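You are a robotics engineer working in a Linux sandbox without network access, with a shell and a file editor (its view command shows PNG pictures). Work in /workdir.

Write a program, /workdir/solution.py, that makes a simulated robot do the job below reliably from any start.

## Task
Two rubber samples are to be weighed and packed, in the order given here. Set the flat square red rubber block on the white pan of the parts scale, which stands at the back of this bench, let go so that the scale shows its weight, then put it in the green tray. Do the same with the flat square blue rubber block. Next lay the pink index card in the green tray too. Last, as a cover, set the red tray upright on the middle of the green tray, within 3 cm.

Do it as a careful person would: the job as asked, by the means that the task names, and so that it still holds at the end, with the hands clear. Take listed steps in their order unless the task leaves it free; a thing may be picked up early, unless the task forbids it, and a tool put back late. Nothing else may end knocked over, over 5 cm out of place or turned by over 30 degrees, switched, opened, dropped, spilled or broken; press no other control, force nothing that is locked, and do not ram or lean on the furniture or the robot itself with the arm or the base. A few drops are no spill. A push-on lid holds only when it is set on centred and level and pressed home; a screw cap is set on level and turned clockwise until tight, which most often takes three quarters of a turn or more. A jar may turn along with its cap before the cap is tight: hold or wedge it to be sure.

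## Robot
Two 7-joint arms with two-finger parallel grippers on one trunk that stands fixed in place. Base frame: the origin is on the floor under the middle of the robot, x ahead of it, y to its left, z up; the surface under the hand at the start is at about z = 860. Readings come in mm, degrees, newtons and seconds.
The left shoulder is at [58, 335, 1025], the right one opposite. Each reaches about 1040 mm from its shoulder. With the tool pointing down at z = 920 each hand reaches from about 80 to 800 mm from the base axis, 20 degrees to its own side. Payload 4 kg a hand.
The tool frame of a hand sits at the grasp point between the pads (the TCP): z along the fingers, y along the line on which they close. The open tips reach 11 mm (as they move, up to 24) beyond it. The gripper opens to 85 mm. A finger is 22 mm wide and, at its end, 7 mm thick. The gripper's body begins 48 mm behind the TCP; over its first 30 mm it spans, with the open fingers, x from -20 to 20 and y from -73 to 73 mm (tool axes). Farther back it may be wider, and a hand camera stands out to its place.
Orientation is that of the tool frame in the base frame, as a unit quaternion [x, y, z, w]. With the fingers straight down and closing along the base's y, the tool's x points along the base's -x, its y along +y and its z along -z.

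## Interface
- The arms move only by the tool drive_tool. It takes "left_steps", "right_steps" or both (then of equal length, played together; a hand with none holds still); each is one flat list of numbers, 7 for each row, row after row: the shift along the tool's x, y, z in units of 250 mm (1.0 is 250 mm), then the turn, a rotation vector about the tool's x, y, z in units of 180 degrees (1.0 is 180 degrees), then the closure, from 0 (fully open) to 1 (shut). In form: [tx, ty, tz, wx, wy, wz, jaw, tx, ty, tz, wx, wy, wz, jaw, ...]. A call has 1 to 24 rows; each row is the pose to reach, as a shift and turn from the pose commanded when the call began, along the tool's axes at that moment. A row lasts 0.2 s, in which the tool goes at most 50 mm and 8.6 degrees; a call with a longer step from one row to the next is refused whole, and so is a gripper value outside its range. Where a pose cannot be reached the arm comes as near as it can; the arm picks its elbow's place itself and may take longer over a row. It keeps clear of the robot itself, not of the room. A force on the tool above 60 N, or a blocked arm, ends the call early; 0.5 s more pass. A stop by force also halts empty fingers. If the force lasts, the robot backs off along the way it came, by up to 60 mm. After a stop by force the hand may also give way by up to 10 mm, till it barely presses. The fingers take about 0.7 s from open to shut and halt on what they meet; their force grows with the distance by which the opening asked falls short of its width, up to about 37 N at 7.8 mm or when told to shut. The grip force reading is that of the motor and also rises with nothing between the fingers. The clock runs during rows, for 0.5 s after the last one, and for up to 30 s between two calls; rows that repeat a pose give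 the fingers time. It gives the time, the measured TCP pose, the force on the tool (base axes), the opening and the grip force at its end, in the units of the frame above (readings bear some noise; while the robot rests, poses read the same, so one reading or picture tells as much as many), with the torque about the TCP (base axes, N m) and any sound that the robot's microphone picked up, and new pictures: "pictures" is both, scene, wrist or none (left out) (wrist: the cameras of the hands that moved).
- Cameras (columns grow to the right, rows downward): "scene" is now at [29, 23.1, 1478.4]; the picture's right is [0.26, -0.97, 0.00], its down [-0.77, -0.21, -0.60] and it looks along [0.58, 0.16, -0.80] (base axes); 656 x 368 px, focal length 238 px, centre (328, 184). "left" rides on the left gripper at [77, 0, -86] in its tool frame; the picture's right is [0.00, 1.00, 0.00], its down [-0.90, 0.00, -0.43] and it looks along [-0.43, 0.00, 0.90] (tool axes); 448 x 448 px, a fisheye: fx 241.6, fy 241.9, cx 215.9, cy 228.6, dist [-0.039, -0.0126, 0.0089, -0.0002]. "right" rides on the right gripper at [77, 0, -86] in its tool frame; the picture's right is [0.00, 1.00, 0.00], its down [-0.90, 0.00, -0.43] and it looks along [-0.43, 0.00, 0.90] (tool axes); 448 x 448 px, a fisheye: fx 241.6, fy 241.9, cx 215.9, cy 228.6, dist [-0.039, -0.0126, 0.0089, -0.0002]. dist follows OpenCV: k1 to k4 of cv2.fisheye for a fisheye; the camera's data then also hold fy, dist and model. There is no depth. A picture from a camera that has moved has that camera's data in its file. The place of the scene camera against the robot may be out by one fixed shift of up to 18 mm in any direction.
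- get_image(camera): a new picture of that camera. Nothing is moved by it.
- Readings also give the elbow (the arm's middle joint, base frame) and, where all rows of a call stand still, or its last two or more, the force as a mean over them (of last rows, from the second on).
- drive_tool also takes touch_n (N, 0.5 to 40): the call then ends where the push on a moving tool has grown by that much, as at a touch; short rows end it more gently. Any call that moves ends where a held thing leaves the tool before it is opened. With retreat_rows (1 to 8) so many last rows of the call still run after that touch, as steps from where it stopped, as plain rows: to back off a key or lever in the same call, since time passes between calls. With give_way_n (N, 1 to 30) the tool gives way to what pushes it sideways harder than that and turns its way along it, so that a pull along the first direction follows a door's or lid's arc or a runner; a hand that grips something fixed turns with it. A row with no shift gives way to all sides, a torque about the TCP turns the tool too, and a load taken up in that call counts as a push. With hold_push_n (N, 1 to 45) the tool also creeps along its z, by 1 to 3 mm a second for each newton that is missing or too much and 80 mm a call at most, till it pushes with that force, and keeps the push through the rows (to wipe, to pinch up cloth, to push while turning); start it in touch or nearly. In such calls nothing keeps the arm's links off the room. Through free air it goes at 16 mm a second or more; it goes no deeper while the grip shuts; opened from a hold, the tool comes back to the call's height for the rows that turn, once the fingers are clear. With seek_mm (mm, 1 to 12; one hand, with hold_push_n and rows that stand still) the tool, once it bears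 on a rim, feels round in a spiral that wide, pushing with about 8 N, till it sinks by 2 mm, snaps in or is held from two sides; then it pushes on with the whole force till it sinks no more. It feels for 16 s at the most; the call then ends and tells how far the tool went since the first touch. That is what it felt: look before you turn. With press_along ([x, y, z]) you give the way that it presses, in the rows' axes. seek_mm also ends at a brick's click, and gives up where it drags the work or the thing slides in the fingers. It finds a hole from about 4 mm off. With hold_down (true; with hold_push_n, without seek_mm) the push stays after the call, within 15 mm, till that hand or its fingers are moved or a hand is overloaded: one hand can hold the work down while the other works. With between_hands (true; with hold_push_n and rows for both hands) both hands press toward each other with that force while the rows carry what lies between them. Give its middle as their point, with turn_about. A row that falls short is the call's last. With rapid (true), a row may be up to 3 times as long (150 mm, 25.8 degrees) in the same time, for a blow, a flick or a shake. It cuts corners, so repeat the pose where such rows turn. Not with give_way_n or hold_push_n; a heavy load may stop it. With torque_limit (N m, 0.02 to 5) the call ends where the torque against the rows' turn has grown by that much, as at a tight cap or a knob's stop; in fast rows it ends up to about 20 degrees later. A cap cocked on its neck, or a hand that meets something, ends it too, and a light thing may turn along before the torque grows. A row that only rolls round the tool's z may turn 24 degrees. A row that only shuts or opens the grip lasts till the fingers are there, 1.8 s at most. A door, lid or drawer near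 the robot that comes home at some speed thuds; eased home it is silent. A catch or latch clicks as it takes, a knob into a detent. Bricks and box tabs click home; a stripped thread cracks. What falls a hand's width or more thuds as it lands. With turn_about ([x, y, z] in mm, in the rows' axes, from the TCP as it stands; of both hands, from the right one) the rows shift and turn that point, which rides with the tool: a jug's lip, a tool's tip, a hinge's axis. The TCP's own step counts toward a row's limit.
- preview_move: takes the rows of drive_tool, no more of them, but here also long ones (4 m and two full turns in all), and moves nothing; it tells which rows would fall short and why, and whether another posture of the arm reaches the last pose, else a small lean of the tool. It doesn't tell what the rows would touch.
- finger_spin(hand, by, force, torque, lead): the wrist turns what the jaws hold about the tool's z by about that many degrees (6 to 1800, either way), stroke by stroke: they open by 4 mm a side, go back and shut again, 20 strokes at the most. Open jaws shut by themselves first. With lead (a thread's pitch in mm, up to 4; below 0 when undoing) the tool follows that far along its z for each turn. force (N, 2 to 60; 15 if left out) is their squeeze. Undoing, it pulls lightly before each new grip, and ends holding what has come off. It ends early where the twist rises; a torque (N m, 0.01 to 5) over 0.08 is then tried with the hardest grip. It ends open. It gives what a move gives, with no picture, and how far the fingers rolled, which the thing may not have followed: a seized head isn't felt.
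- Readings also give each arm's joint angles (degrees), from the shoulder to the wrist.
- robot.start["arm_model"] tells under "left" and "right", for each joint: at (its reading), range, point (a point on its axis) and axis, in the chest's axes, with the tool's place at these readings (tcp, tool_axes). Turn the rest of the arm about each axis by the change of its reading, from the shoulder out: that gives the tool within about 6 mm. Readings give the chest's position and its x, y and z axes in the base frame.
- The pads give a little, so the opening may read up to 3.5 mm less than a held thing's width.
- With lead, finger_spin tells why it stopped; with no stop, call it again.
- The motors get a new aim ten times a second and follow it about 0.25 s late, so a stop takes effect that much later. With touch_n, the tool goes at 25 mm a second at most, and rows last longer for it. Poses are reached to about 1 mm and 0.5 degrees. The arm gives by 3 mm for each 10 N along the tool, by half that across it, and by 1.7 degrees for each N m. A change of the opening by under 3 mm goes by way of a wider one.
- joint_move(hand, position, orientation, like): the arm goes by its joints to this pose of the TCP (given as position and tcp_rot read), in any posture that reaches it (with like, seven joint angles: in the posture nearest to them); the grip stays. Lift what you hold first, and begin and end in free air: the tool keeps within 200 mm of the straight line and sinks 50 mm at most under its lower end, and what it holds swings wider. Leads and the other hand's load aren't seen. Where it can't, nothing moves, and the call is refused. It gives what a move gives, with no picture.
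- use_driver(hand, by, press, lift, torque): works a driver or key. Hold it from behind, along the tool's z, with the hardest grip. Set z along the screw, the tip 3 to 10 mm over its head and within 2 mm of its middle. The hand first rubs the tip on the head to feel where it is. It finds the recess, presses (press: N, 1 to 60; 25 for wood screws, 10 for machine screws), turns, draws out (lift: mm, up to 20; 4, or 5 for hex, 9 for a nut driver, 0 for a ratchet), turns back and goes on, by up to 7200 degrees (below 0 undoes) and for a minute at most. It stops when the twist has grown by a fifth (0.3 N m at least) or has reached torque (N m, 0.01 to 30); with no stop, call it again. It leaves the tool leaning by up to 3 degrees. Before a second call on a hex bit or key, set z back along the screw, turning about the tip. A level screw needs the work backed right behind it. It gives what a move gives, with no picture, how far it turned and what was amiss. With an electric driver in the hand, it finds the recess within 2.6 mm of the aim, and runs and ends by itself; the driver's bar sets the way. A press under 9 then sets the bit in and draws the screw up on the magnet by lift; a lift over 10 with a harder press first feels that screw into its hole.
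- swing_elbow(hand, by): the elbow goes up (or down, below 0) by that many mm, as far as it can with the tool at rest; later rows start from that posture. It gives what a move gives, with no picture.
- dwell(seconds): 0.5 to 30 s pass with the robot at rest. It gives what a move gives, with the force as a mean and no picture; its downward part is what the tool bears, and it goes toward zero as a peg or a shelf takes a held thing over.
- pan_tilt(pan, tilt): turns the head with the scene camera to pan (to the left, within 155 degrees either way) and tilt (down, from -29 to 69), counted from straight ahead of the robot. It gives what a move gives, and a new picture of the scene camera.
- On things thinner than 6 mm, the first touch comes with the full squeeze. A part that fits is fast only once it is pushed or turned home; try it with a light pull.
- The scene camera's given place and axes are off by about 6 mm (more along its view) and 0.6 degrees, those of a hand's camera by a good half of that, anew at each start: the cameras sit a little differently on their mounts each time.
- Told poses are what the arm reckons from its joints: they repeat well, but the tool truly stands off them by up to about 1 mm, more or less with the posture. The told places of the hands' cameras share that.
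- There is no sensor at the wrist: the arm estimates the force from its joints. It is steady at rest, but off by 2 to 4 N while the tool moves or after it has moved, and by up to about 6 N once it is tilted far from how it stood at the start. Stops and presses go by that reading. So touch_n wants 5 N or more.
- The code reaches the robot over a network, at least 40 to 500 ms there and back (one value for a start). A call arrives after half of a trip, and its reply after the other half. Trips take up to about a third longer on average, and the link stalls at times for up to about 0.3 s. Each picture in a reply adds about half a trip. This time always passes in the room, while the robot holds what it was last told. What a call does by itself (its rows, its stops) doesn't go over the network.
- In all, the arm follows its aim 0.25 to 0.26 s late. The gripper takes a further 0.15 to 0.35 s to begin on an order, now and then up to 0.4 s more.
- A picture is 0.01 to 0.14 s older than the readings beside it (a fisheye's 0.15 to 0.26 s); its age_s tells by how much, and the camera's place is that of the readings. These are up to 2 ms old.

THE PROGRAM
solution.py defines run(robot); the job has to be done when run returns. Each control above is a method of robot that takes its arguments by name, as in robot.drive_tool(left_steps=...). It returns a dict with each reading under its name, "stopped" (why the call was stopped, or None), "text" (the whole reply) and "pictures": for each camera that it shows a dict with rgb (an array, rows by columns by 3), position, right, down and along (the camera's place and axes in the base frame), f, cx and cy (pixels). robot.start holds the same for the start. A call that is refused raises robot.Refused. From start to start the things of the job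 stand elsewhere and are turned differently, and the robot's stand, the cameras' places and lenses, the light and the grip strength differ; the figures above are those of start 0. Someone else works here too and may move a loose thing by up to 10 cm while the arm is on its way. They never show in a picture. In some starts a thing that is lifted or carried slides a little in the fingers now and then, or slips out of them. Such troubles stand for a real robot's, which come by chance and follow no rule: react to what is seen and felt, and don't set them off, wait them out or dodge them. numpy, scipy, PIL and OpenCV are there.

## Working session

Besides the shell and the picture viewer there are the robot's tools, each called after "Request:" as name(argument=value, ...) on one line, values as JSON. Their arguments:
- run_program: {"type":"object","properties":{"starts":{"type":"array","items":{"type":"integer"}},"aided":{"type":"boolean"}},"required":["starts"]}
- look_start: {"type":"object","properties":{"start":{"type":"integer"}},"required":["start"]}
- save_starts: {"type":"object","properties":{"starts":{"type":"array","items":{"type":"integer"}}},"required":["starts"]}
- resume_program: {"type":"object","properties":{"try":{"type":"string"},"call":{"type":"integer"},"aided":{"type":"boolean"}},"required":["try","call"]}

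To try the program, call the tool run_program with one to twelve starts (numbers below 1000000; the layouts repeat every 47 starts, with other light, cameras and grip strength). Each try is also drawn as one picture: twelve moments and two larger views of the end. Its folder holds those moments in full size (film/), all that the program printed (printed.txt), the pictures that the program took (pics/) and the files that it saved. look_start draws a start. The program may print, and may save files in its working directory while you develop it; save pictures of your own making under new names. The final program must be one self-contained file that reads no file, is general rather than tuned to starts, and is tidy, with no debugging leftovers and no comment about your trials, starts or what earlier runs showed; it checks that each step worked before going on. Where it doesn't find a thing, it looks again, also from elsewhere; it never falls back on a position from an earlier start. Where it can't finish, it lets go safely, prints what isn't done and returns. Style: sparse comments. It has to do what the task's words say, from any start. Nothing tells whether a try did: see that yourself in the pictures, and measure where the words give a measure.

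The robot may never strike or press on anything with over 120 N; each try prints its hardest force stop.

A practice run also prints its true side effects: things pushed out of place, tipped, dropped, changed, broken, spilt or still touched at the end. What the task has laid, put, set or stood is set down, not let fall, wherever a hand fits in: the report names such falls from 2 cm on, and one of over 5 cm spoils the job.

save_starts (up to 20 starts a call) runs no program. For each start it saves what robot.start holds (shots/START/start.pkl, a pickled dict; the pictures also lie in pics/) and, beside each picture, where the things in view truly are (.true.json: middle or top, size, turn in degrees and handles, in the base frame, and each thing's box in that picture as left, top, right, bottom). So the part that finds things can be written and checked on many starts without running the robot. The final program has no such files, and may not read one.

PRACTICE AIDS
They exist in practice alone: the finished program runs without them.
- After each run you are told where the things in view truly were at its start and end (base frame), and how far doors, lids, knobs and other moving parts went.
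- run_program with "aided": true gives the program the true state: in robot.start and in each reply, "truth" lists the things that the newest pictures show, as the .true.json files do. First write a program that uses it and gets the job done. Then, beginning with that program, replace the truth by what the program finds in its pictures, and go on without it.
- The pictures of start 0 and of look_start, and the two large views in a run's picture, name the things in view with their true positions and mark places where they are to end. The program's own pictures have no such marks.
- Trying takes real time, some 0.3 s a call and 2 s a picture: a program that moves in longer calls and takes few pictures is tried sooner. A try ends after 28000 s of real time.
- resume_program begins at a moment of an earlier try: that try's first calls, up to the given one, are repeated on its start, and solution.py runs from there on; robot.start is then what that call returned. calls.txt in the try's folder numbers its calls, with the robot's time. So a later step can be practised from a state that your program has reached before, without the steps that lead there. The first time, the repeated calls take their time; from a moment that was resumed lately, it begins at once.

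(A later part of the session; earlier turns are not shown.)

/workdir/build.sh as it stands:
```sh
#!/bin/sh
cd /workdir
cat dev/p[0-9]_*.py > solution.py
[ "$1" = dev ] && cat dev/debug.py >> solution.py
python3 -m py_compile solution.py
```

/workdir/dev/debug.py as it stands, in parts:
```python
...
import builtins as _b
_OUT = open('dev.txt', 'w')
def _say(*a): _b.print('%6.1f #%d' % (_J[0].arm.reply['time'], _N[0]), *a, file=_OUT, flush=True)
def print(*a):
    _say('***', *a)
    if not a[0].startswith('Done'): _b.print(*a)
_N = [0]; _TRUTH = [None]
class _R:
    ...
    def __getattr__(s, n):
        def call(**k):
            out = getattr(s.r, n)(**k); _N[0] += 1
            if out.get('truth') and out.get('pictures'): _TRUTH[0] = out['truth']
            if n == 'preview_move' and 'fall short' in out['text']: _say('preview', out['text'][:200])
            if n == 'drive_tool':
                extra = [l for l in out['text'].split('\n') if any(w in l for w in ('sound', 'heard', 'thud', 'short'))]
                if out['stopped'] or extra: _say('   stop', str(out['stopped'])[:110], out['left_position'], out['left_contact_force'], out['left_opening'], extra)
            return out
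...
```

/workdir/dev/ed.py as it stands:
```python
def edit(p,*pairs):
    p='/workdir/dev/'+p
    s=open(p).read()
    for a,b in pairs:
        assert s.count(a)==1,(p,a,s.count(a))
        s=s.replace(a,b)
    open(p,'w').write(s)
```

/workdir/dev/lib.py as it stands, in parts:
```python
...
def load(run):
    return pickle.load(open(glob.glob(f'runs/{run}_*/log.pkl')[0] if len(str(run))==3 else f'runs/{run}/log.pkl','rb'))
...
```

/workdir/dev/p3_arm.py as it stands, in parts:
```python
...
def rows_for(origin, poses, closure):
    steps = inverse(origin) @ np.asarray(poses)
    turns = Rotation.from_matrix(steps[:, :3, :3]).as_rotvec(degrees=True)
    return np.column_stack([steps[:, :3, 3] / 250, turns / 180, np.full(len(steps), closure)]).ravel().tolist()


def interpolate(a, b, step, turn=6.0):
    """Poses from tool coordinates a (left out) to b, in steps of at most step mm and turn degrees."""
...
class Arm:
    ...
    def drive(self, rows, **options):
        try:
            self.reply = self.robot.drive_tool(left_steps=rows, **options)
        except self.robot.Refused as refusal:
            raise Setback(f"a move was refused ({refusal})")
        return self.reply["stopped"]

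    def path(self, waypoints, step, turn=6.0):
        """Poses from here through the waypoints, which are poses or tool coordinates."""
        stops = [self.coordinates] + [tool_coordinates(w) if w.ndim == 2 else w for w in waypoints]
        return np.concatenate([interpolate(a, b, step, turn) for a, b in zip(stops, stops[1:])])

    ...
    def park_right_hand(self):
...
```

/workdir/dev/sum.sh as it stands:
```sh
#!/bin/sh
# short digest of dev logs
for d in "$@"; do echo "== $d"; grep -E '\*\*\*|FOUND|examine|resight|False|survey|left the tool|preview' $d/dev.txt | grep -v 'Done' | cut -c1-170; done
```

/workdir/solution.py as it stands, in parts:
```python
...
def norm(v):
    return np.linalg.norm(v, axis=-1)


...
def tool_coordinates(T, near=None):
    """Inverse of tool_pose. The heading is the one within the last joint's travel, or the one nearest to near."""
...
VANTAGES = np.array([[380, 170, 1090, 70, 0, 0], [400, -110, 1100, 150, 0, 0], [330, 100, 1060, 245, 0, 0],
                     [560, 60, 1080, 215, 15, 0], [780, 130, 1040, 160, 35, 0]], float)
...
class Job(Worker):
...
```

Request:
run_program(starts=[129,130,102,120,136,125], aided=true)

```text
start 129: the program ran to its end; ended at 318 s after 187 calls; force stops 0; side effects: none; picture: runs/016_start129/film.png
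truly, at the start (base frame, mm): rubber sample middle [921.0, 99.0, 868.0], turned -60.0 degrees; parts scale pan top [485.0, -255.0, 898.0], turned 180.0 degrees; green parts tray middle [657.0, 181.0, 877.0], turned -34.0 degrees; rubber sample middle [292.0, 192.0, 868.0], turned 127.0 degrees; index card middle [432.0, 132.0, 861.0], turned -169.0 degrees; red parts tray middle [430.0, -67.0, 877.0], turned 9.0 degrees; parts scale power switch middle [358.0, -188.0, 927.0], turned to 44.0 degrees (shut 0.0, open 44.0); parts scale tare button middle [305.0, -189.0, 917.0], slid to -0.0 (shut 0.0, open 3.0); parts scale load cell middle [485.0, -255.0, 895.0], slid to 0.0 (shut -1.0, open 4.0); parts scale hold button middle [252.0, -189.0, 917.0], slid to -0.0 (shut 0.0, open 3.0); rubber stamp middle [240.0, 100.0, 899.0], turned 180.0 degrees; nose cone middle [284.0, -40.0, 897.0], turned 177.0 degrees; servo tester pulse dial middle [693.0, -186.0, 921.0], turned to 0.0 degrees (shut 0.0, open 100.0); parts scale cord middle [295.0, -414.0, 874.0]; servo tester power switch middle [773.0, -180.0, 920.0], turned to -0.0 degrees (shut 0.0, open 44.0); servo tester middle [770.0, -230.0, 920.0], turned 180.0 degrees
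truly, at the end (base frame, mm): parts scale pan top [485.0, -255.0, 898.0], turned 180.0 degrees; green parts tray middle [657.0, 180.0, 877.0], turned -34.0 degrees; red parts tray middle [657.0, 180.0, 912.0], turned -34.0 degrees; parts scale plug middle [285.0, -496.0, 960.0], turned 180.0 degrees; servo middle [804.0, -50.0, 878.0], turned 175.0 degrees; parts scale cord middle [295.0, -414.0, 874.0]; servo middle [884.0, -50.0, 878.0], turned -173.0 degrees; servo middle [964.0, -50.0, 878.0], turned -178.0 degrees; servo tester pulse dial middle [693.0, -186.0, 921.0], turned to 0.0 degrees (shut 0.0, open 100.0)
truly, parts that move: parts scale power switch turns from 0 (shut) to 44 (open) degrees: 44 at the start, 44 to 44 on the way, 44 at the end; parts scale tare button slides from 0 (shut) to 3 (open) mm: -0 at the start, -0 to -0 on the way, -0 at the end; parts scale load cell slides from -1 (shut) to 4 (open) mm: 0 at the start, 0 to 0.3 on the way, -0 at the end; parts scale hold button slides from 0 (shut) to 3 (open) mm: -0 at the start, -0 to -0 on the way, -0 at the end; servo tester pulse dial turns from 0 (shut) to 100 (open) degrees: 0 at the start, 0 to 0 on the way, 0 at the end; servo tester power switch turns from 0 (shut) to 44 (open) degrees: -0 at the start, -0 to -0 on the way, -0 at the end; hardness tester zero button slides from 0 (shut) to 3 (open) mm: -0 at the start, -0 to -0 on the way, -0 at the end; hardness tester ram slides from 0 (shut) to 46 (open) mm: 0 at the start, 0 to 0 on the way, 0 at the end

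start 130: the program ran to its end; ended at 106 s after 73 calls; force stops 0; side effects: none; picture: runs/016_start130/film.png
truly, at the start (base frame, mm): rubber sample middle [967.0, 144.0, 868.0], turned -135.0 degrees; parts scale pan top [485.0, -255.0, 898.0], turned 180.0 degrees; green parts tray middle [620.0, 164.0, 877.0], turned 15.0 degrees; rubber sample middle [437.0, 166.0, 868.0], turned -156.0 degrees; index card middle [257.0, 260.0, 861.0], turned -143.0 degrees; red parts tray middle [541.0, -85.0, 877.0], turned -177.0 degrees; parts scale power switch middle [358.0, -188.0, 927.0], turned to 44.0 degrees (shut 0.0, open 44.0); parts scale tare button middle [305.0, -189.0, 917.0], slid to -0.0 (shut 0.0, open 3.0); parts scale load cell middle [485.0, -255.0, 895.0], slid to 0.0 (shut -1.0, open 4.0); parts scale hold button middle [252.0, -189.0, 917.0], slid to -0.0 (shut 0.0, open 3.0); servo tester pulse dial middle [693.0, -186.0, 921.0], turned to 0.0 degrees (shut 0.0, open 100.0); rubber stamp middle [240.0, 100.0, 899.0], turned 180.0 degrees; nose cone middle [240.0, 26.0, 897.0], turned 177.0 degrees; servo tester power switch middle [773.0, -180.0, 920.0], turned to -0.0 degrees (shut 0.0, open 44.0); servo tester middle [770.0, -230.0, 920.0], turned 180.0 degrees; servo middle [760.0, 16.0, 878.0], turned 175.0 degrees
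truly, at the end (base frame, mm): rubber sample middle [967.0, 143.0, 868.0], turned -135.0 degrees; parts scale pan top [485.0, -255.0, 898.0], turned 180.0 degrees; green parts tray middle [620.0, 164.0, 877.0], turned 15.0 degrees; rubber sample middle [437.0, 166.0, 868.0], turned -156.0 degrees; index card middle [257.0, 260.0, 861.0], turned -143.0 degrees; red parts tray middle [541.0, -85.0, 877.0], turned -177.0 degrees; parts scale plug middle [285.0, -496.0, 960.0], turned 180.0 degrees; parts scale cord middle [295.0, -414.0, 874.0]; servo middle [920.0, 16.0, 878.0], turned -178.0 degrees; hardness tester lever middle [1077.0, -200.0, 1113.0], turned to -0.0 degrees (shut 0.0, open 72.0); servo middle [840.0, 16.0, 878.0], turned -173.0 degrees; servo middle [760.0, 16.0, 878.0], turned 175.0 degrees; hardness tester ram middle [1015.0, -215.0, 1015.0], slid to 0.0 (shut 0.0, open 46.0)
truly, parts that move: parts scale power switch turns from 0 (shut) to 44 (open) degrees: 44 at the start, 44 to 44 on the way, 44 at the end; parts scale tare button slides from 0 (shut) to 3 (open) mm: -0 at the start, -0 to -0 on the way, -0 at the end; parts scale load cell slides from -1 (shut) to 4 (open) mm: 0 at the start, 0 to 0 on the way, 0 at the end; parts scale hold button slides from 0 (shut) to 3 (open) mm: -0 at the start, -0 to -0 on the way, -0 at the end; servo tester pulse dial turns from 0 (shut) to 100 (open) degrees: 0 at the start, 0 to 0 on the way, 0 at the end; servo tester power switch turns from 0 (shut) to 44 (open) degrees: -0 at the start, -0 to -0 on the way, -0 at the end; hardness tester zero button slides from 0 (shut) to 3 (open) mm: -0 at the start, -0 to -0 on the way, -0 at the end; hardness tester ram slides from 0 (shut) to 46 (open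) mm: 0 at the start, 0 to 0 on the way, 0 at the end
Setback: there is no way to set the red block down there.
Setback: the arm was stopped on its way (out of reach).
Setback: the arm was stopped on its way (out of reach).
Setback: the arm was stopped on its way (out of reach).
Setback: the arm was stopped on its way (out of reach).
Setback: the arm was stopped on its way (out of reach).
Setback: the arm was stopped on its way (out of reach).
Setback: the arm was stopped on its way (out of reach).
Setback: the arm was stopped on its way (out of reach).
Setback: the arm was stopped on its way (out of reach).
Setback: the arm was stopped on its way (out of reach).
Setback: the arm was stopped on its way (out of reach).
Not done: weigh the red block; put the red block in the green tray; weigh the blue block; put the blue block in the green tray; lay the index card in the green tray; set the red tray on the green tray

start 102: the program ran to its end; ended at 395 s after 204 calls; force stops 0; side effects: none; picture: runs/016_start102/film.png
truly, at the start (base frame, mm): rubber sample middle [956.0, 288.0, 868.0], turned 61.0 degrees; parts scale pan top [485.0, -255.0, 898.0], turned 180.0 degrees; green parts tray middle [594.0, 249.0, 877.0], turned -78.0 degrees; rubber sample middle [453.0, 137.0, 868.0], turned -177.0 degrees; index card middle [368.0, 158.0, 861.0], turned 80.0 degrees; red parts tray middle [566.0, -24.0, 877.0], turned -136.0 degrees; parts scale power switch middle [358.0, -188.0, 927.0], turned to 44.0 degrees (shut 0.0, open 44.0); parts scale tare button middle [305.0, -189.0, 917.0], slid to -0.0 (shut 0.0, open 3.0); parts scale hold button middle [252.0, -189.0, 917.0], slid to -0.0 (shut 0.0, open 3.0); nose cone middle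 [240.0, 22.0, 897.0], turned 177.0 degrees; rubber stamp middle [240.0, 100.0, 899.0], turned 180.0 degrees; parts scale load cell middle [485.0, -255.0, 895.0], slid to 0.0 (shut -1.0, open 4.0); servo tester pulse dial middle [693.0, -186.0, 921.0], turned to 0.0 degrees (shut 0.0, open 100.0); parts scale cord middle [295.0, -414.0, 874.0]
truly, at the end (base frame, mm): parts scale pan top [485.0, -255.0, 898.0], turned 180.0 degrees; green parts tray middle [594.0, 249.0, 877.0], turned -78.0 degrees; red parts tray middle [596.0, 249.0, 912.0], turned -78.0 degrees; parts scale plug middle [285.0, -496.0, 960.0], turned 180.0 degrees; parts scale cord middle [295.0, -414.0, 874.0]; servo middle [760.0, 12.0, 878.0], turned 175.0 degrees; preparation bench spare motor drawer middle [480.0, 135.0, 693.0], slid to 0.0 (shut 0.0, open 328.0); rubber stamp middle [240.0, 100.0, 899.0], turned 180.0 degrees
truly, parts that move: parts scale power switch turns from 0 (shut) to 44 (open) degrees: 44 at the start, 44 to 44 on the way, 44 at the end; parts scale tare button slides from 0 (shut) to 3 (open) mm: -0 at the start, -0 to -0 on the way, -0 at the end; parts scale hold button slides from 0 (shut) to 3 (open) mm: -0 at the start, -0 to -0 on the way, -0 at the end; parts scale load cell slides from -1 (shut) to 4 (open) mm: 0 at the start, 0 to 0.2 on the way, -0 at the end; servo tester pulse dial turns from 0 (shut) to 100 (open) degrees: 0 at the start, 0 to 0 on the way, 0 at the end; servo tester power switch turns from 0 (shut) to 44 (open) degrees: -0 at the start, -0 to -0 on the way, -0 at the end; hardness tester zero button slides from 0 (shut) to 3 (open) mm: -0 at the start, -0 to -0 on the way, -0 at the end; hardness tester ram slides from 0 (shut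) to 46 (open) mm: 0 at the start, 0 to 0 on the way, 0 at the end
Setback: the red tray slipped out of the fingers.

start 120: the program ran to its end; ended at 388 s after 221 calls; force stops 0; side effects: none; picture: runs/016_start120/film.png
truly, at the start (base frame, mm): rubber sample middle [983.0, 191.0, 868.0], turned -87.0 degrees; parts scale pan top [485.0, -255.0, 898.0], turned 180.0 degrees; green parts tray middle [690.0, 177.0, 877.0], turned -30.0 degrees; rubber sample middle [233.0, 275.0, 868.0], turned 91.0 degrees; index card middle [462.0, 97.0, 861.0], turned 121.0 degrees; red parts tray middle [434.0, -40.0, 877.0], turned 177.0 degrees; parts scale power switch middle [358.0, -188.0, 927.0], turned to 44.0 degrees (shut 0.0, open 44.0); parts scale tare button middle [305.0, -189.0, 917.0], slid to -0.0 (shut 0.0, open 3.0); parts scale hold button middle [252.0, -189.0, 917.0], slid to -0.0 (shut 0.0, open 3.0); nose cone middle [274.0, -40.0, 897.0], turned 177.0 degrees; rubber stamp middle [240.0, 100.0, 899.0], turned 180.0 degrees; parts scale load cell middle [485.0, -255.0, 895.0], slid to 0.0 (shut -1.0, open 4.0); servo tester pulse dial middle [693.0, -186.0, 921.0], turned to 0.0 degrees (shut 0.0, open 100.0); parts scale cord middle [295.0, -414.0, 874.0]
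truly, at the end (base frame, mm): parts scale pan top [485.0, -255.0, 898.0], turned 180.0 degrees; green parts tray middle [690.0, 177.0, 877.0], turned -30.0 degrees; red parts tray middle [691.0, 176.0, 912.0], turned 150.0 degrees; parts scale plug middle [285.0, -496.0, 960.0], turned 180.0 degrees; servo middle [794.0, -50.0, 878.0], turned 175.0 degrees; parts scale cord middle [295.0, -414.0, 874.0]; servo middle [874.0, -50.0, 878.0], turned -173.0 degrees; servo middle [954.0, -50.0, 878.0], turned -178.0 degrees; servo tester pulse dial middle [693.0, -186.0, 921.0], turned to 0.0 degrees (shut 0.0, open 100.0)
truly, parts that move: parts scale power switch turns from 0 (shut) to 44 (open) degrees: 44 at the start, 44 to 44 on the way, 44 at the end; parts scale tare button slides from 0 (shut) to 3 (open) mm: -0 at the start, -0 to -0 on the way, -0 at the end; parts scale hold button slides from 0 (shut) to 3 (open) mm: -0 at the start, -0 to -0 on the way, -0 at the end; parts scale load cell slides from -1 (shut) to 4 (open) mm: 0 at the start, 0 to 0.3 on the way, -0 at the end; servo tester pulse dial turns from 0 (shut) to 100 (open) degrees: 0 at the start, 0 to 0 on the way, 0 at the end; servo tester power switch turns from 0 (shut) to 44 (open) degrees: -0 at the start, -0 to -0 on the way, -0 at the end; hardness tester zero button slides from 0 (shut) to 3 (open) mm: -0 at the start, -0 to -0 on the way, -0 at the end; hardness tester ram slides from 0 (shut) to 46 (open) mm: 0 at the start, 0 to 0 on the way, 0 at the end
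Setback: the blue block slipped out of the fingers.
Setback: the red tray slipped out of the fingers.

start 136: the program ran to its end; ended at 442 s after 209 calls; force stops 0; side effects: none; picture: runs/016_start136/film.png
truly, at the start (base frame, mm): rubber sample middle [945.0, 51.0, 868.0], turned -86.0 degrees; parts scale pan top [535.0, -305.0, 898.0], turned 180.0 degrees; green parts tray middle [700.0, 80.0, 877.0], turned 101.0 degrees; rubber sample middle [290.0, 181.0, 868.0], turned 11.0 degrees; index card middle [492.0, 164.0, 861.0], turned 69.0 degrees; red parts tray middle [516.0, -61.0, 877.0], turned -110.0 degrees; parts scale power switch middle [408.0, -238.0, 927.0], turned to 44.0 degrees (shut 0.0, open 44.0); parts scale tare button middle [355.0, -239.0, 917.0], slid to -0.0 (shut 0.0, open 3.0); parts scale hold button middle [302.0, -239.0, 917.0], slid to -0.0 (shut 0.0, open 3.0); nose cone middle [290.0, -138.0, 897.0], turned 177.0 degrees; parts scale load cell middle [535.0, -305.0, 895.0], slid to 0.0 (shut -1.0, open 4.0); rubber stamp middle [290.0, 50.0, 899.0], turned 180.0 degrees; parts scale cord middle [345.0, -464.0, 874.0]; servo tester pulse dial middle [743.0, -236.0, 921.0], turned to 0.0 degrees (shut 0.0, open 100.0); parts scale plug middle [335.0, -546.0, 960.0], turned 180.0 degrees; servo tester middle [820.0, -280.0, 920.0], turned 180.0 degrees
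truly, at the end (base frame, mm): parts scale pan top [535.0, -305.0, 898.0], turned 180.0 degrees; green parts tray middle [702.0, 79.0, 877.0], turned 101.0 degrees; red parts tray middle [702.0, 79.0, 912.0], turned -79.0 degrees; parts scale plug middle [335.0, -546.0, 960.0], turned 180.0 degrees; servo middle [810.0, -148.0, 878.0], turned 175.0 degrees; parts scale cord middle [345.0, -464.0, 874.0]; servo tester pulse dial middle [743.0, -236.0, 921.0], turned to 0.0 degrees (shut 0.0, open 100.0); servo middle [890.0, -148.0, 878.0], turned -173.0 degrees; rubber stamp middle [290.0, 50.0, 899.0], turned 180.0 degrees; parts scale power switch middle [408.0, -238.0, 927.0], turned to 44.0 degrees (shut 0.0, open 44.0); parts scale load cell middle [535.0, -305.0, 895.0], slid to -0.0 (shut -1.0, open 4.0); servo tester middle [820.0, -280.0, 920.0], turned 180.0 degrees; servo middle [970.0, -148.0, 878.0], turned -178.0 degrees; parts scale hold button middle [302.0, -239.0, 917.0], slid to -0.0 (shut 0.0, open 3.0); parts scale tare button middle [355.0, -239.0, 917.0], slid to -0.0 (shut 0.0, open 3.0)
truly, parts that move: parts scale power switch turns from 0 (shut) to 44 (open) degrees: 44 at the start, 44 to 44 on the way, 44 at the end; parts scale tare button slides from 0 (shut) to 3 (open) mm: -0 at the start, -0 to -0 on the way, -0 at the end; parts scale hold button slides from 0 (shut) to 3 (open) mm: -0 at the start, -0 to -0 on the way, -0 at the end; parts scale load cell slides from -1 (shut) to 4 (open) mm: 0 at the start, 0 to 0.2 on the way, -0 at the end; servo tester pulse dial turns from 0 (shut) to 100 (open) degrees: 0 at the start, 0 to 0 on the way, 0 at the end; servo tester power switch turns from 0 (shut) to 44 (open) degrees: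 -0 at the start, -0 to -0 on the way, -0 at the end; hardness tester zero button slides from 0 (shut) to 3 (open) mm: -0 at the start, -0 to -0 on the way, -0 at the end; hardness tester ram slides from 0 (shut) to 46 (open) mm: 0 at the start, 0 to 0 on the way, 0 at the end
Setback: there is no way to set the index card down there.

start 125: the program ran to its end; ended at 386 s after 183 calls; force stops 0; side effects: none; picture: runs/016_start125/film.png
truly, at the start (base frame, mm): rubber sample middle [774.0, 67.0, 868.0], turned -3.0 degrees; parts scale pan top [485.0, -255.0, 898.0], turned -180.0 degrees; green parts tray middle [611.0, 253.0, 877.0], turned 57.0 degrees; rubber sample middle [196.0, 289.0, 868.0], turned 164.0 degrees; index card middle [350.0, 176.0, 861.0], turned -102.0 degrees; red parts tray middle [398.0, 16.0, 877.0], turned -74.0 degrees; parts scale power switch middle [358.0, -188.0, 927.0], turned to 44.0 degrees (shut 0.0, open 44.0); parts scale tare button middle [305.0, -189.0, 917.0], slid to -0.0 (shut 0.0, open 3.0); parts scale hold button middle [252.0, -189.0, 917.0], slid to -0.0 (shut 0.0, open 3.0); nose cone middle [206.0, -40.0, 897.0], turned 177.0 degrees; rubber stamp middle [240.0, 100.0, 899.0], turned -180.0 degrees; parts scale load cell middle [485.0, -255.0, 895.0], slid to 0.0 (shut -1.0, open 4.0); servo tester pulse dial middle [693.0, -186.0, 921.0], turned to 0.0 degrees (shut 0.0, open 100.0); servo middle [726.0, -50.0, 878.0], turned 175.0 degrees
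truly, at the end (base frame, mm): parts scale pan top [485.0, -255.0, 898.0], turned -180.0 degrees; green parts tray middle [613.0, 252.0, 877.0], turned 56.0 degrees; red parts tray middle [614.0, 253.0, 912.0], turned -124.0 degrees; parts scale plug middle [285.0, -496.0, 960.0], turned 180.0 degrees; parts scale cord middle [296.0, -414.0, 874.0]; servo middle [726.0, -50.0, 878.0], turned 175.0 degrees; servo middle [806.0, -50.0, 878.0], turned -173.0 degrees
truly, parts that move: parts scale power switch turns from 0 (shut) to 44 (open) degrees: 44 at the start, 44 to 44 on the way, 44 at the end; parts scale tare button slides from 0 (shut) to 3 (open) mm: -0 at the start, -0 to -0 on the way, -0 at the end; parts scale hold button slides from 0 (shut) to 3 (open) mm: -0 at the start, -0 to -0 on the way, -0 at the end; parts scale load cell slides from -1 (shut) to 4 (open) mm: 0 at the start, 0 to 0.3 on the way, -0 at the end; servo tester pulse dial turns from 0 (shut) to 100 (open) degrees: 0 at the start, 0 to 0 on the way, 0 at the end; preparation bench spare motor drawer slides from 0 (shut) to 328 (open) mm: 0 at the start, 0 to 0 on the way, 0 at the end; servo tester power switch turns from 0 (shut) to 44 (open) degrees: -0 at the start, -0 to -0 on the way, -0 at the end; hardness tester zero button slides from 0 (shut) to 3 (open) mm: -0 at the start, -0 to -0 on the way, -0 at the end
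```

```bash
cd /workdir; cut -c1-260 runs/016_start130/dev.txt | sed 's/np.float64//g' | sed -n 7,40p; dev/sum.sh runs/016_start102 runs/016_start120 runs/016_start136 runs/016_start125
```

```text
  30.0 #16    red tray (540.2,-85.1,860.0 y3.3 t0.0)
  30.0 #16    ranked 6 [(7.8), (8.2), (9.1)]
  30.0 #17 grasp red block (957.3,151.1,885.0 y-45.5 t52.0) open 66   cost 0.0 cpu 0.2
  40.5 #20 track red block True (964.4,145.1,860.0 y44.6 t0.0) err [-2.6  1.1  0. ] yaw -0.4 truetilt 0
  43.6 #22 track red block True (964.1,145.4,860.0 y45.2 t0.0) err [-2.9  1.4  0. ] yaw 0.2 truetilt 0
  48.5 #25 lower ends 0.0 [-1.8, 1.0, -2.2] [170.7, -88.8, 78.4, 21.4, 68.0, 53.0, 42.7]
  52.8 #28 hold red block (965.1,142.4,885.4 y44.9 t4.0) err [-1.3  0.8 -4.6] yaw -0.1 truetilt 0 open 44.0
  52.8 #29 preview left hand would fall short: row 10, 11, 12, 13 (row 10: joint 1 at its end (1 is at the shoulder); short by 42.0 mm and 3.0 degrees; another posture of the arm reaches the last pose)
  52.8 #30 preview left hand would fall short: row 10, 11, 12, 13 (row 10: joint 1 at its end (1 is at the shoulder); short by 48.0 mm and 3.0 degrees; another posture of the arm reaches the last pose)
  52.8 #31 preview left hand would fall short: row 9, 10, 11, 12, 13 (row 9: joint 1 at its end (1 is at the shoulder); short by 23.0 mm and 2.0 degrees; another posture of the arm reaches the last pose)
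  52.8 #32 preview left hand would fall short: row 8, 9, 10, 11, 12, 13 (row 8: joint 1 at its end (1 is at the shoulder); short by 26.0 mm and 3.0 degrees; another posture of the arm reaches the last pose)
  52.8 #33 preview left hand would fall short: row 7, 8, 9, 10, 11, 12, 13 (row 7: joint 1 at its end (1 is at the shoulder); short by 52.0 mm and 7.0 degrees; another posture of the arm reaches the last pose)
  52.8 #33 *** Setback: there is no way to set the red block down there.
  52.8 #33 route [956. 152. 915. 135.] [957. 153. 934.] [957. 153. 916. 135.] top 934 cpu 0.1
  59.7 #36 lower ends -3.4 [-0.1, -0.9, -0.5] [171.0, -88.5, 78.4, 20.6, 67.6, 53.3, 43.4]
  66.8 #41    stop None [962.0, 146.6, 1032.0] [-1.5, -0.3, -0.2] 84.8 ['left hand out of reach, approached as far as the arm can: row 8 (row 8: joint 1 at its end (1 is at the shoulder); short by 15.0 mm and 4.0 degrees)']
  69.2 #41 *** Setback: the arm was stopped on its way (out of reach).
  69.2 #42    stop None [960.5, 147.1, 1061.8] [-2.1, -0.1, -2.2] 84.8 ['left hand out of reach, approached as far as the arm can: row 3 (row 3: joint 1 at its end (1 is at the shoulder); short by 15.0 mm and 0.0 degrees)']
  71.6 #44    stop None [960.5, 146.9, 1061.0] [-2.0, -0.5, -0.5] 84.8 ['left hand out of reach, approached as far as the arm can: row 3 (row 3: joint 1 at its end (1 is at the shoulder); short by 5.0 mm and 5.0 degrees)']
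  73.0 #44 *** Setback: the arm was stopped on its way (out of reach).
  73.0 #45    stop None [959.0, 147.8, 1081.7] [-3.9, 0.7, -1.4] 84.8 ['left hand out of reach, approached as far as the arm can: row 2 (row 2: joint 1 at its end (1 is at the shoulder); short by 10.0 mm and 0.0 degrees)']
  75.2 #47    stop None [958.9, 148.1, 1081.0] [-3.2, 2.0, -2.6] 84.8 ['left hand out of reach, approached as far as the arm can: row 2 (row 2: joint 1 at its end (1 is at the shoulder); short by 3.0 mm and 2.0 degrees)']
  76.3 #47 *** Setback: the arm was stopped on its way (out of reach).
  76.3 #48    stop None [958.1, 149.0, 1099.3] [-4.2, 1.2, -0.6] 84.8 ['left hand out of reach, approached as far as the arm can: row 2 (row 2: joint 1 at its end (1 is at the shoulder); short by 12.0 mm and 0.0 degrees)']
  78.6 #50    stop None [958.1, 149.1, 1099.2] [-3.2, 1.5, -1.6] 84.8 ['left hand out of reach, approached as far as the arm can: row 2 (row 2: joint 1 at its end (1 is at the shoulder); short by 4.0 mm and 3.0 degrees)']
  79.7 #50 *** Setback: the arm was stopped on its way (out of reach).
  79.7 #51    stop None [956.3, 149.6, 1119.9] [-4.1, 0.1, -0.7] 84.8 ['left hand out of reach, approached as far as the arm can: row 2 (row 2: joint 1 at its end (1 is at the shoulder); short by 10.0 mm and 0.0 degrees)']
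  82.0 #53    stop None [956.5, 149.8, 1119.5] [-3.1, -0.7, -0.1] 84.8 ['left hand out of reach, approached as far as the arm can: row 2 (row 2: joint 1 at its end (1 is at the shoulder); short by 4.0 mm and 3.0 degrees)']
  83.1 #53 *** Setback: the arm was stopped on its way (out of reach).
  83.1 #54    stop None [955.2, 150.9, 1138.0] [-2.0, -0.4, -0.1] 84.8 ['left hand out of reach, approached as far as the arm can: row 2 (row 2: joint 1 at its end (1 is at the shoulder); short by 11.0 mm and 0.0 degrees)']
  85.4 #56    stop None [955.1, 150.5, 1138.0] [-3.7, -0.4, -1.1] 84.8 ['left hand out of reach, approached as far as the arm can: row 2 (row 2: joint 1 at its end (1 is at the shoulder); short by 5.0 mm and 3.0 degrees)']
  86.6 #56 *** Setback: the arm was stopped on its way (out of reach).
  86.6 #57    stop None [954.0, 151.2, 1158.3] [-2.2, 0.3, 0.5] 84.8 ['left hand out of reach, approached as far as the arm can: row 2 (row 2: joint 1 at its end (1 is at the shoulder); short by 10.0 mm and 0.0 degrees)']
  88.8 #59    stop None [954.0, 151.3, 1158.2] [-1.8, 1.3, 0.7] 84.8 ['left hand out of reach, approached as far as the arm can: row 2 (row 2: joint 1 at its end (1 is at the shoulder); short by 5.0 mm and 3.0 degrees)']
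== runs/016_start102
  33.7 #15 survey cpu 4.0 [ 1.75 -0.92 -7.33  0.32  0.11  0.02] [ 4.9  4.8  0.9 -0.1  0.3  0.1] pan (486.0,-258.5,898.0 y-0.6 t0.0) edge 317.0
 148.4 #71 resight blue block (497.8,178.4,860.0 y1.3 t0.0) err [-2.2 -0.6  0. ] yaw 0.3 truetilt 0
 337.3 #175    stop stopped in row 11 (left hand): the held thing left the tool; the commanded pose is now the measured one [581.3, 188.7, 944.6] [-0.4, -0.1, 2.8] 0.0 []
 342.6 #176 *** Setback: the red tray slipped out of the fingers.
 350.2 #180 FOUND red tray (570.9,48.4,860.0 y63.0 t0.0) up 1.00 err [-1.1  0.4  0.5] yaw -0.0 truetilt 0
== runs/016_start120
  28.9 #15 survey cpu 3.1 [ 1.19  3.1   1.42 -0.07  0.09  0.23] [11.3  7.   6.8  0.7  0.3 -0.1] pan (484.6,-258.0,898.0 y-0.2 t0.0) edge 315.0
 139.2 #79    stop stopped in row 15 (left hand): the held thing left the tool; the commanded pose is now the measured one [448.5, 132.1, 933.6] [-0.8, -0.5, -0.5] 0.0 []
 144.6 #80 *** Setback: the blue block slipped out of the fingers.
 167.3 #90 examine blue block [365. 194.] score 0.76 (361.8,196.2,857.9 y-61.7 t1.4)
 167.3 #90 FOUND blue block (362.9,196.0,860.0 y-62.1 t0.0) up 1.00 err [-1.1  0.   0. ] yaw -0.1 truetilt 0
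 282.8 #158 preview left hand would fall short: row 23, 24 (row 23: joint 6, 7 at its end (1 is at the shoulder); short by 3.0 mm and 24.0 degrees; another posture of the
 339.2 #193 *** Setback: the red tray slipped out of the fingers.
 339.2 #194    stop stopped in row 1 (left hand): the held thing left the tool; the commanded pose is now the measured one [435.5, 16.8, 925.3] [0.8, -1.1, -1.8] 0.0 []
 346.4 #197 FOUND red tray (432.4,-39.8,860.0 y177.4 t0.0) up 1.00 err [-1.6 -0.8  0.5] yaw 0.4 truetilt 0
== runs/016_start136
  35.2 #15 survey cpu 3.7 [-0.68  1.23  7.58  0.06  0.18  0.06] [  8.2   9.4 -12.8  -0.8   1.1   0.3] pan (535.8,-307.1,898.0 y0.1 t0.0) edge 265.0
 285.8 #133 preview left hand would fall short: row 23, 24 (row 23: joint 6, 7 at its end (1 is at the shoulder); short by 2.0 mm and 21.0 degrees; another posture of the
 308.3 #146 preview left hand would fall short: row 22, 23, 24 (row 22: joint 3, 6, 7 at its end (1 is at the shoulder); short by 2.0 mm and 66.0 degrees; another posture
 308.3 #147 preview left hand would fall short: row 22, 23, 24 (row 22: joint 3, 6, 7 at its end (1 is at the shoulder); short by 2.0 mm and 65.0 degrees; another posture
 308.3 #148 preview left hand would fall short: row 22, 23, 24 (row 22: joint 3, 6, 7 at its end (1 is at the shoulder); short by 2.0 mm and 66.0 degrees; another posture
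 308.3 #149 preview left hand would fall short: row 22, 23, 24 (row 22: joint 4 at its end (1 is at the shoulder); short by 8.0 mm and 185.0 degrees; another posture of t
 308.3 #150 preview left hand would fall short: row 22, 23, 24 (row 22: joint 3, 6, 7 at its end (1 is at the shoulder); short by 2.0 mm and 66.0 degrees; another posture
 308.3 #150 *** Setback: there is no way to set the index card down there.
 332.3 #159 FOUND index card (489.7,235.1,860.0 y89.8 t0.0) up 1.00 err [-0.3 -0.9  0. ] yaw -0.2 truetilt 0
== runs/016_start125
  43.4 #17 survey cpu 4.0 [ 0.29  2.36  1.73  0.26  0.1  -0.17] [10.2 -0.9 -0.7 -0.5  0.8 -0.3] pan (485.2,-260.8,898.0 y-0.7 t0.0) edge 315.0
```

```bash
cd /workdir && grep -B14 -A6 "no way" runs/016_start136/dev.txt | sed 's/np.float64//g' | cut -c1-260; tail -n 25 runs/016_start130/calls.txt | cut -c1-150 | head -8
```

```text
 273.0 #126 route [492. 163. 875.  69.] [491. 207. 889.] [490. 235. 883.  90.] top 889 cpu 0.1
 285.8 #132 track index card True (489.7,235.7,860.0 y89.8 t0.0) err [-0.3 -0.3  0. ] yaw -0.2 truetilt 0
 285.8 #132    ranked 8 [(14.8), (18.6), (20.8)]
 285.8 #133 preview left hand would fall short: row 23, 24 (row 23: joint 6, 7 at its end (1 is at the shoulder); short by 2.0 mm and 21.0 degrees; another posture of the arm reaches the last pose)
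 285.8 #134 grasp index card (489.9,288.7,860.6 y-90.2 t0.0) open 85.0   cost 1.8 cpu 0.2
 292.6 #137 track index card True (489.7,235.5,860.0 y89.8 t0.0) err [-0.3 -0.5  0. ] yaw -0.2 truetilt 0
 296.6 #139 track index card True (489.5,235.4,860.0 y89.9 t0.0) err [-0.5 -0.6  0. ] yaw -0.1 truetilt 0
 303.0 #142 lower ends -0.2 [0.4, -0.6, -1.1] [2.4, 29.7, -4.3, 105.1, 3.1, 45.1, 82.1]
 308.3 #145 hold index card (488.9,235.2,890.8 y90.0 t0.6) err [-0.1 -0.8  0.8] yaw 0.0 truetilt 0 open 75.6
 308.3 #146 preview left hand would fall short: row 22, 23, 24 (row 22: joint 3, 6, 7 at its end (1 is at the shoulder); short by 2.0 mm and 66.0 degrees; another posture of the arm reaches the last pose)
 308.3 #147 preview left hand would fall short: row 22, 23, 24 (row 22: joint 3, 6, 7 at its end (1 is at the shoulder); short by 2.0 mm and 65.0 degrees; another posture of the arm reaches the last pose)
 308.3 #148 preview left hand would fall short: row 22, 23, 24 (row 22: joint 3, 6, 7 at its end (1 is at the shoulder); short by 2.0 mm and 66.0 degrees; another posture of the arm reaches the last pose)
 308.3 #149 preview left hand would fall short: row 22, 23, 24 (row 22: joint 4 at its end (1 is at the shoulder); short by 8.0 mm and 185.0 degrees; another posture of the arm reaches the last pose)
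 308.3 #150 preview left hand would fall short: row 22, 23, 24 (row 22: joint 3, 6, 7 at its end (1 is at the shoulder); short by 2.0 mm and 66.0 degrees; another posture of the arm reaches the last pose)
 308.3 #150 *** Setback: there is no way to set the index card down there.
 308.3 #150 route [490. 288. 890.  90.] [490. 288. 912.] [490. 288. 891.  90.] top 912 cpu 0.1
 315.7 #153    stop stopped in row 7 (left hand): the force on the tool changed by as much as was asked; the commanded pose now li [490.6, 288.7, 860.8] [1.0, 0.8, -0.9] 75.6 []
 318.2 #153 lower ends 1.0 [1.0, 0.8, -0.9] [1.6, 29.7, -5.1, 105.0, 3.4, 45.1, 82.1]
 332.3 #159 FOUND index card (489.7,235.1,860.0 y89.8 t0.0) up 1.00 err [-0.3 -0.9  0. ] yaw -0.2 truetilt 0
 332.3 #159    ranked 8 [(14.8), (18.6), (20.9)]
 332.3 #160 grasp index card (489.9,288.1,860.6 y89.8 t0.0) open 85.0   cost 1.8 cpu 0.1
49 78.6 s drive_tool
50 79.7 s drive_tool
51 80.7 s drive_tool
52 82.0 s drive_tool
53 83.1 s drive_tool
54 84.2 s drive_tool
55 85.4 s drive_tool
56 86.6 s drive_tool
```

```bash
cd /workdir && python3 - <<'E'
exec(open('dev/ed.py').read())
edit('p3_arm.py',
('''as_rotvec(degrees=True)
''','''as_rotvec(degrees=True)
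    for previous, turn in zip(turns, turns[1:]):
        if norm(turn - previous) > 180:
            turn *= 1 - 360 / norm(turn)
'''))
edit('debug.py',
('''            if n == 'drive_tool':
''','''            if n in ('drive_tool', 'joint_move', 'swing_elbow'): _b.print(_N[0], n, out['left_position'], out['left_joint angles'], out['left_elbow'], file=_JOINTS, flush=True)
            if n == 'drive_tool':
'''),
('''_OUT = open('dev.txt', 'w')''','''_OUT = open('dev.txt', 'w'); _JOINTS = open('joints.txt', 'w')'''))
E
cat > dev/exp_joint.py <<'E'


def run(robot):
    _J[0] = job = Job(_R(robot))
    arm = job.arm
    _b.print('start', robot.start['left_position'], robot.start['left_joint angles'])
    arm.park_right_hand()
    for v in VANTAGES:
        poses = arm.path([v], 40, 6)
        for part in np.array_split(poses, math.ceil(len(poses) / 5)):
            arm.drive(rows_for(arm.pose, part, 0)); arm.heading = tool_coordinates(arm.pose, arm.heading)[3]
            _b.print(np.round(arm.reply['left_position']), np.round(arm.reply['left_joint angles']), np.round(arm.reply['left_elbow']))
        _b.print('--')
E
./build.sh dev && cat dev/exp_joint.py >> solution.py
python3 - <<'E'
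import pickle,numpy as np
for s in range(0,47,4):
    st=pickle.load(open(f'/workdir/shots/{s}/start.pkl','rb')); print(s,st['left_position'],st['left_joint angles'])
for j in st['arm_model']['left']['joints'] if 'joints' in st['arm_model']['left'] else [st['arm_model']['left']]: print(j)
E
```

```text
0 [404.7, 217.6, 1142.9] [-19.4, 10.4, -46.1, 80.5, 7.5, 92.2, 154.2]
4 [352.4, 131.9, 1158.8] [27.4, 5.6, -7.4, 79.9, 0.7, 94.5, 145.3]
8 [397.7, 230.6, 1170.8] [130.2, -16.7, 93.4, 79.7, 16.9, 98.8, 146.1]
12 [335.8, 170.6, 1181.2] [14.6, 1.3, -15.6, 80.5, 0.3, 98.0, 149.7]
16 [491.3, 321.7, 1084.9] [-41.4, 33.7, -76.6, 78.4, 32.7, 92.2, 148.9]
20 [399.3, 228.0, 1161.9] [-0.7, 6.5, -20.0, 78.8, 2.2, 95.1, 161.0]
24 [451.1, 302.3, 1089.8] [-44.6, 26.3, -75.5, 84.6, 25.5, 88.5, 150.1]
28 [420.4, 186.1, 1098.2] [-20.5, 18.1, -58.1, 84.1, 15.3, 86.3, 142.7]
32 [431.7, 330.0, 1112.3] [61.2, 21.7, 88.8, 87.5, -21.7, 91.9, -153.2]
36 [414.3, 199.5, 1165.8] [5.2, 9.9, -18.8, 74.2, 3.2, 96.5, 156.7]
40 [385.6, 250.7, 1129.8] [3.7, 3.1, -10.4, 88.0, 0.6, 89.0, 165.9]
44 [471.2, 270.7, 1080.5] [-12.0, 16.3, -27.2, 82.8, 7.3, 82.5, 164.8]
{'at': [-11.98, 16.33, -27.16, 82.82, 7.31, 82.54, 164.84], 'range': [[-175.0, 175.0], [-126.0, 126.0], [-175.0, 175.0], [2.0, 145.0], [-175.0, 175.0], [-117.0, 117.0], [-175.0, 175.0]], 'point': [[60.0, 330.0, -128.4], [58.9, 335.3, 0.0], [115.4, 353.8, 201.9], [171.7, 359.9, 404.6], [369.7, 299.6, 378.7], [471.0, 271.9, 365.1], [471.1, 271.3, 197.6]], 'axis': [[0.0, 0.0, -1.0], [-0.2075, 0.9782, 0.0], [0.275, 0.0583, 0.9597], [0.2439, 0.9613, -0.1283], [0.9571, -0.2599, -0.1283], [0.2618, 0.9651, -0.0022], [0.001, -0.0025, -1.0]], 'slides': [False, False, False, False, False, False, False], 'tcp': [471.3, 271.0, 55.6], 'tool_axes': [[-1.0, 0.0003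, -0.001], [0.0003, 1.0, -0.0025], [0.001, -0.0025, -1.0]]}
```

Request:
run_program(starts=[130], aided=true)

```text
start 130: the program crashed; ended at 13 s after 8 calls; force stops 0; side effects: none; picture: runs/017_start130/film.png
truly, at the start (base frame, mm): rubber sample middle [967.0, 144.0, 868.0], turned -135.0 degrees; parts scale pan top [485.0, -255.0, 898.0], turned 180.0 degrees; green parts tray middle [620.0, 164.0, 877.0], turned 15.0 degrees; rubber sample middle [437.0, 166.0, 868.0], turned -156.0 degrees; index card middle [257.0, 260.0, 861.0], turned -143.0 degrees; red parts tray middle [541.0, -85.0, 877.0], turned -177.0 degrees; parts scale power switch middle [358.0, -188.0, 927.0], turned to 44.0 degrees (shut 0.0, open 44.0); parts scale tare button middle [305.0, -189.0, 917.0], slid to -0.0 (shut 0.0, open 3.0); parts scale load cell middle [485.0, -255.0, 895.0], slid to 0.0 (shut -1.0, open 4.0); parts scale hold button middle [252.0, -189.0, 917.0], slid to -0.0 (shut 0.0, open 3.0); servo tester pulse dial middle [693.0, -186.0, 921.0], turned to 0.0 degrees (shut 0.0, open 100.0); rubber stamp middle [240.0, 100.0, 899.0], turned 180.0 degrees; nose cone middle [240.0, 26.0, 897.0], turned 177.0 degrees; servo tester power switch middle [773.0, -180.0, 920.0], turned to -0.0 degrees (shut 0.0, open 44.0); servo tester middle [770.0, -230.0, 920.0], turned 180.0 degrees; servo middle [760.0, 16.0, 878.0], turned 175.0 degrees
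truly, at the end (base frame, mm): rubber sample middle [967.0, 144.0, 868.0], turned -135.0 degrees; parts scale pan top [485.0, -255.0, 898.0], turned 180.0 degrees; green parts tray middle [620.0, 164.0, 877.0], turned 15.0 degrees; rubber sample middle [437.0, 166.0, 868.0], turned -156.0 degrees; index card middle [257.0, 260.0, 861.0], turned -143.0 degrees; red parts tray middle [541.0, -85.0, 877.0], turned -177.0 degrees; parts scale plug middle [285.0, -496.0, 960.0], turned 180.0 degrees; nose cone middle [240.0, 26.0, 897.0], turned 177.0 degrees; rubber stamp middle [240.0, 100.0, 899.0], turned 180.0 degrees; parts scale power switch middle [358.0, -188.0, 927.0], turned to 44.0 degrees (shut 0.0, open 44.0); parts scale tare button middle [305.0, -189.0, 917.0], slid to -0.0 (shut 0.0, open 3.0); parts scale hold button middle [252.0, -189.0, 917.0], slid to -0.0 (shut 0.0, open 3.0); parts scale load cell middle [485.0, -255.0, 895.0], slid to 0.0 (shut -1.0, open 4.0); parts scale cord middle [295.0, -414.0, 874.0]; servo tester pulse dial middle [693.0, -186.0, 921.0], turned to 0.0 degrees (shut 0.0, open 100.0)
truly, parts that move: parts scale power switch turns from 0 (shut) to 44 (open) degrees: 44 at the start, 44 to 44 on the way, 44 at the end; parts scale tare button slides from 0 (shut) to 3 (open) mm: -0 at the start, -0 to -0 on the way, -0 at the end; parts scale load cell slides from -1 (shut) to 4 (open) mm: 0 at the start, 0 to 0 on the way, 0 at the end; parts scale hold button slides from 0 (shut) to 3 (open) mm: -0 at the start, -0 to -0 on the way, -0 at the end; servo tester pulse dial turns from 0 (shut) to 100 (open) degrees: 0 at the start, 0 to 0 on the way, 0 at the end; servo tester power switch turns from 0 (shut) to 44 (open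) degrees: -0 at the start, -0 to -0 on the way, -0 at the end
start [387.6, 247.6, 1128.7] [125.3, -28.0, 76.4, 89.7, 27.4, 96.5, 132.8]
[ 385.  223. 1116.] [128. -21.  85.  91.  21.  91. 114.] [ 158.  439. 1419.]
[ 382.  195. 1103.] [134. -15.  96.  93.  15.  86.  94.] [ 141.  397. 1432.]
[ 380.  170. 1090.] [144. -13. 106.  94.  13.  83.  71.] [ 140.  372. 1436.]
--
[ 387.   69. 1092.] [173. -24. 115.  82.  21.  88.  24.] [ 223.  336. 1413.]
[ 391.   33. 1097.] [175. -38.  94.  78.  38.  97.  -4.] [ 313.  339. 1361.]
Traceback (most recent call last):
  File "solution.py", line 761, in drive
    self.reply = self.robot.drive_tool(left_steps=rows, **options)
                 ~~~~~~~~~~~~~~~~~~~~~^^^^^^^^^^^^^^^^^^^^^^^^^^^^
  File "solution.py", line 1649, in call
    out = getattr(s.r, n)(**k); _N[0] += 1
Refused: row 1 steps farther than a row can; nothing moved

During handling of the above exception, another exception occurred:

Traceback (most recent call last):
  File "solution.py", line 1700, in run
    arm.drive(rows_for(arm.pose, part, 0)); arm.heading = tool_coordinates(arm.pose, arm.heading)[3]
    ~~~~~~~~~^^^^^^^^^^^^^^^^^^^^^^^^^^^^^
  File "solution.py", line 763, in drive
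    raise Setback(f"a move was refused ({refusal})")
<run_path>.Setback: a move was refused (row 1 steps farther than a row can; nothing moved)
```

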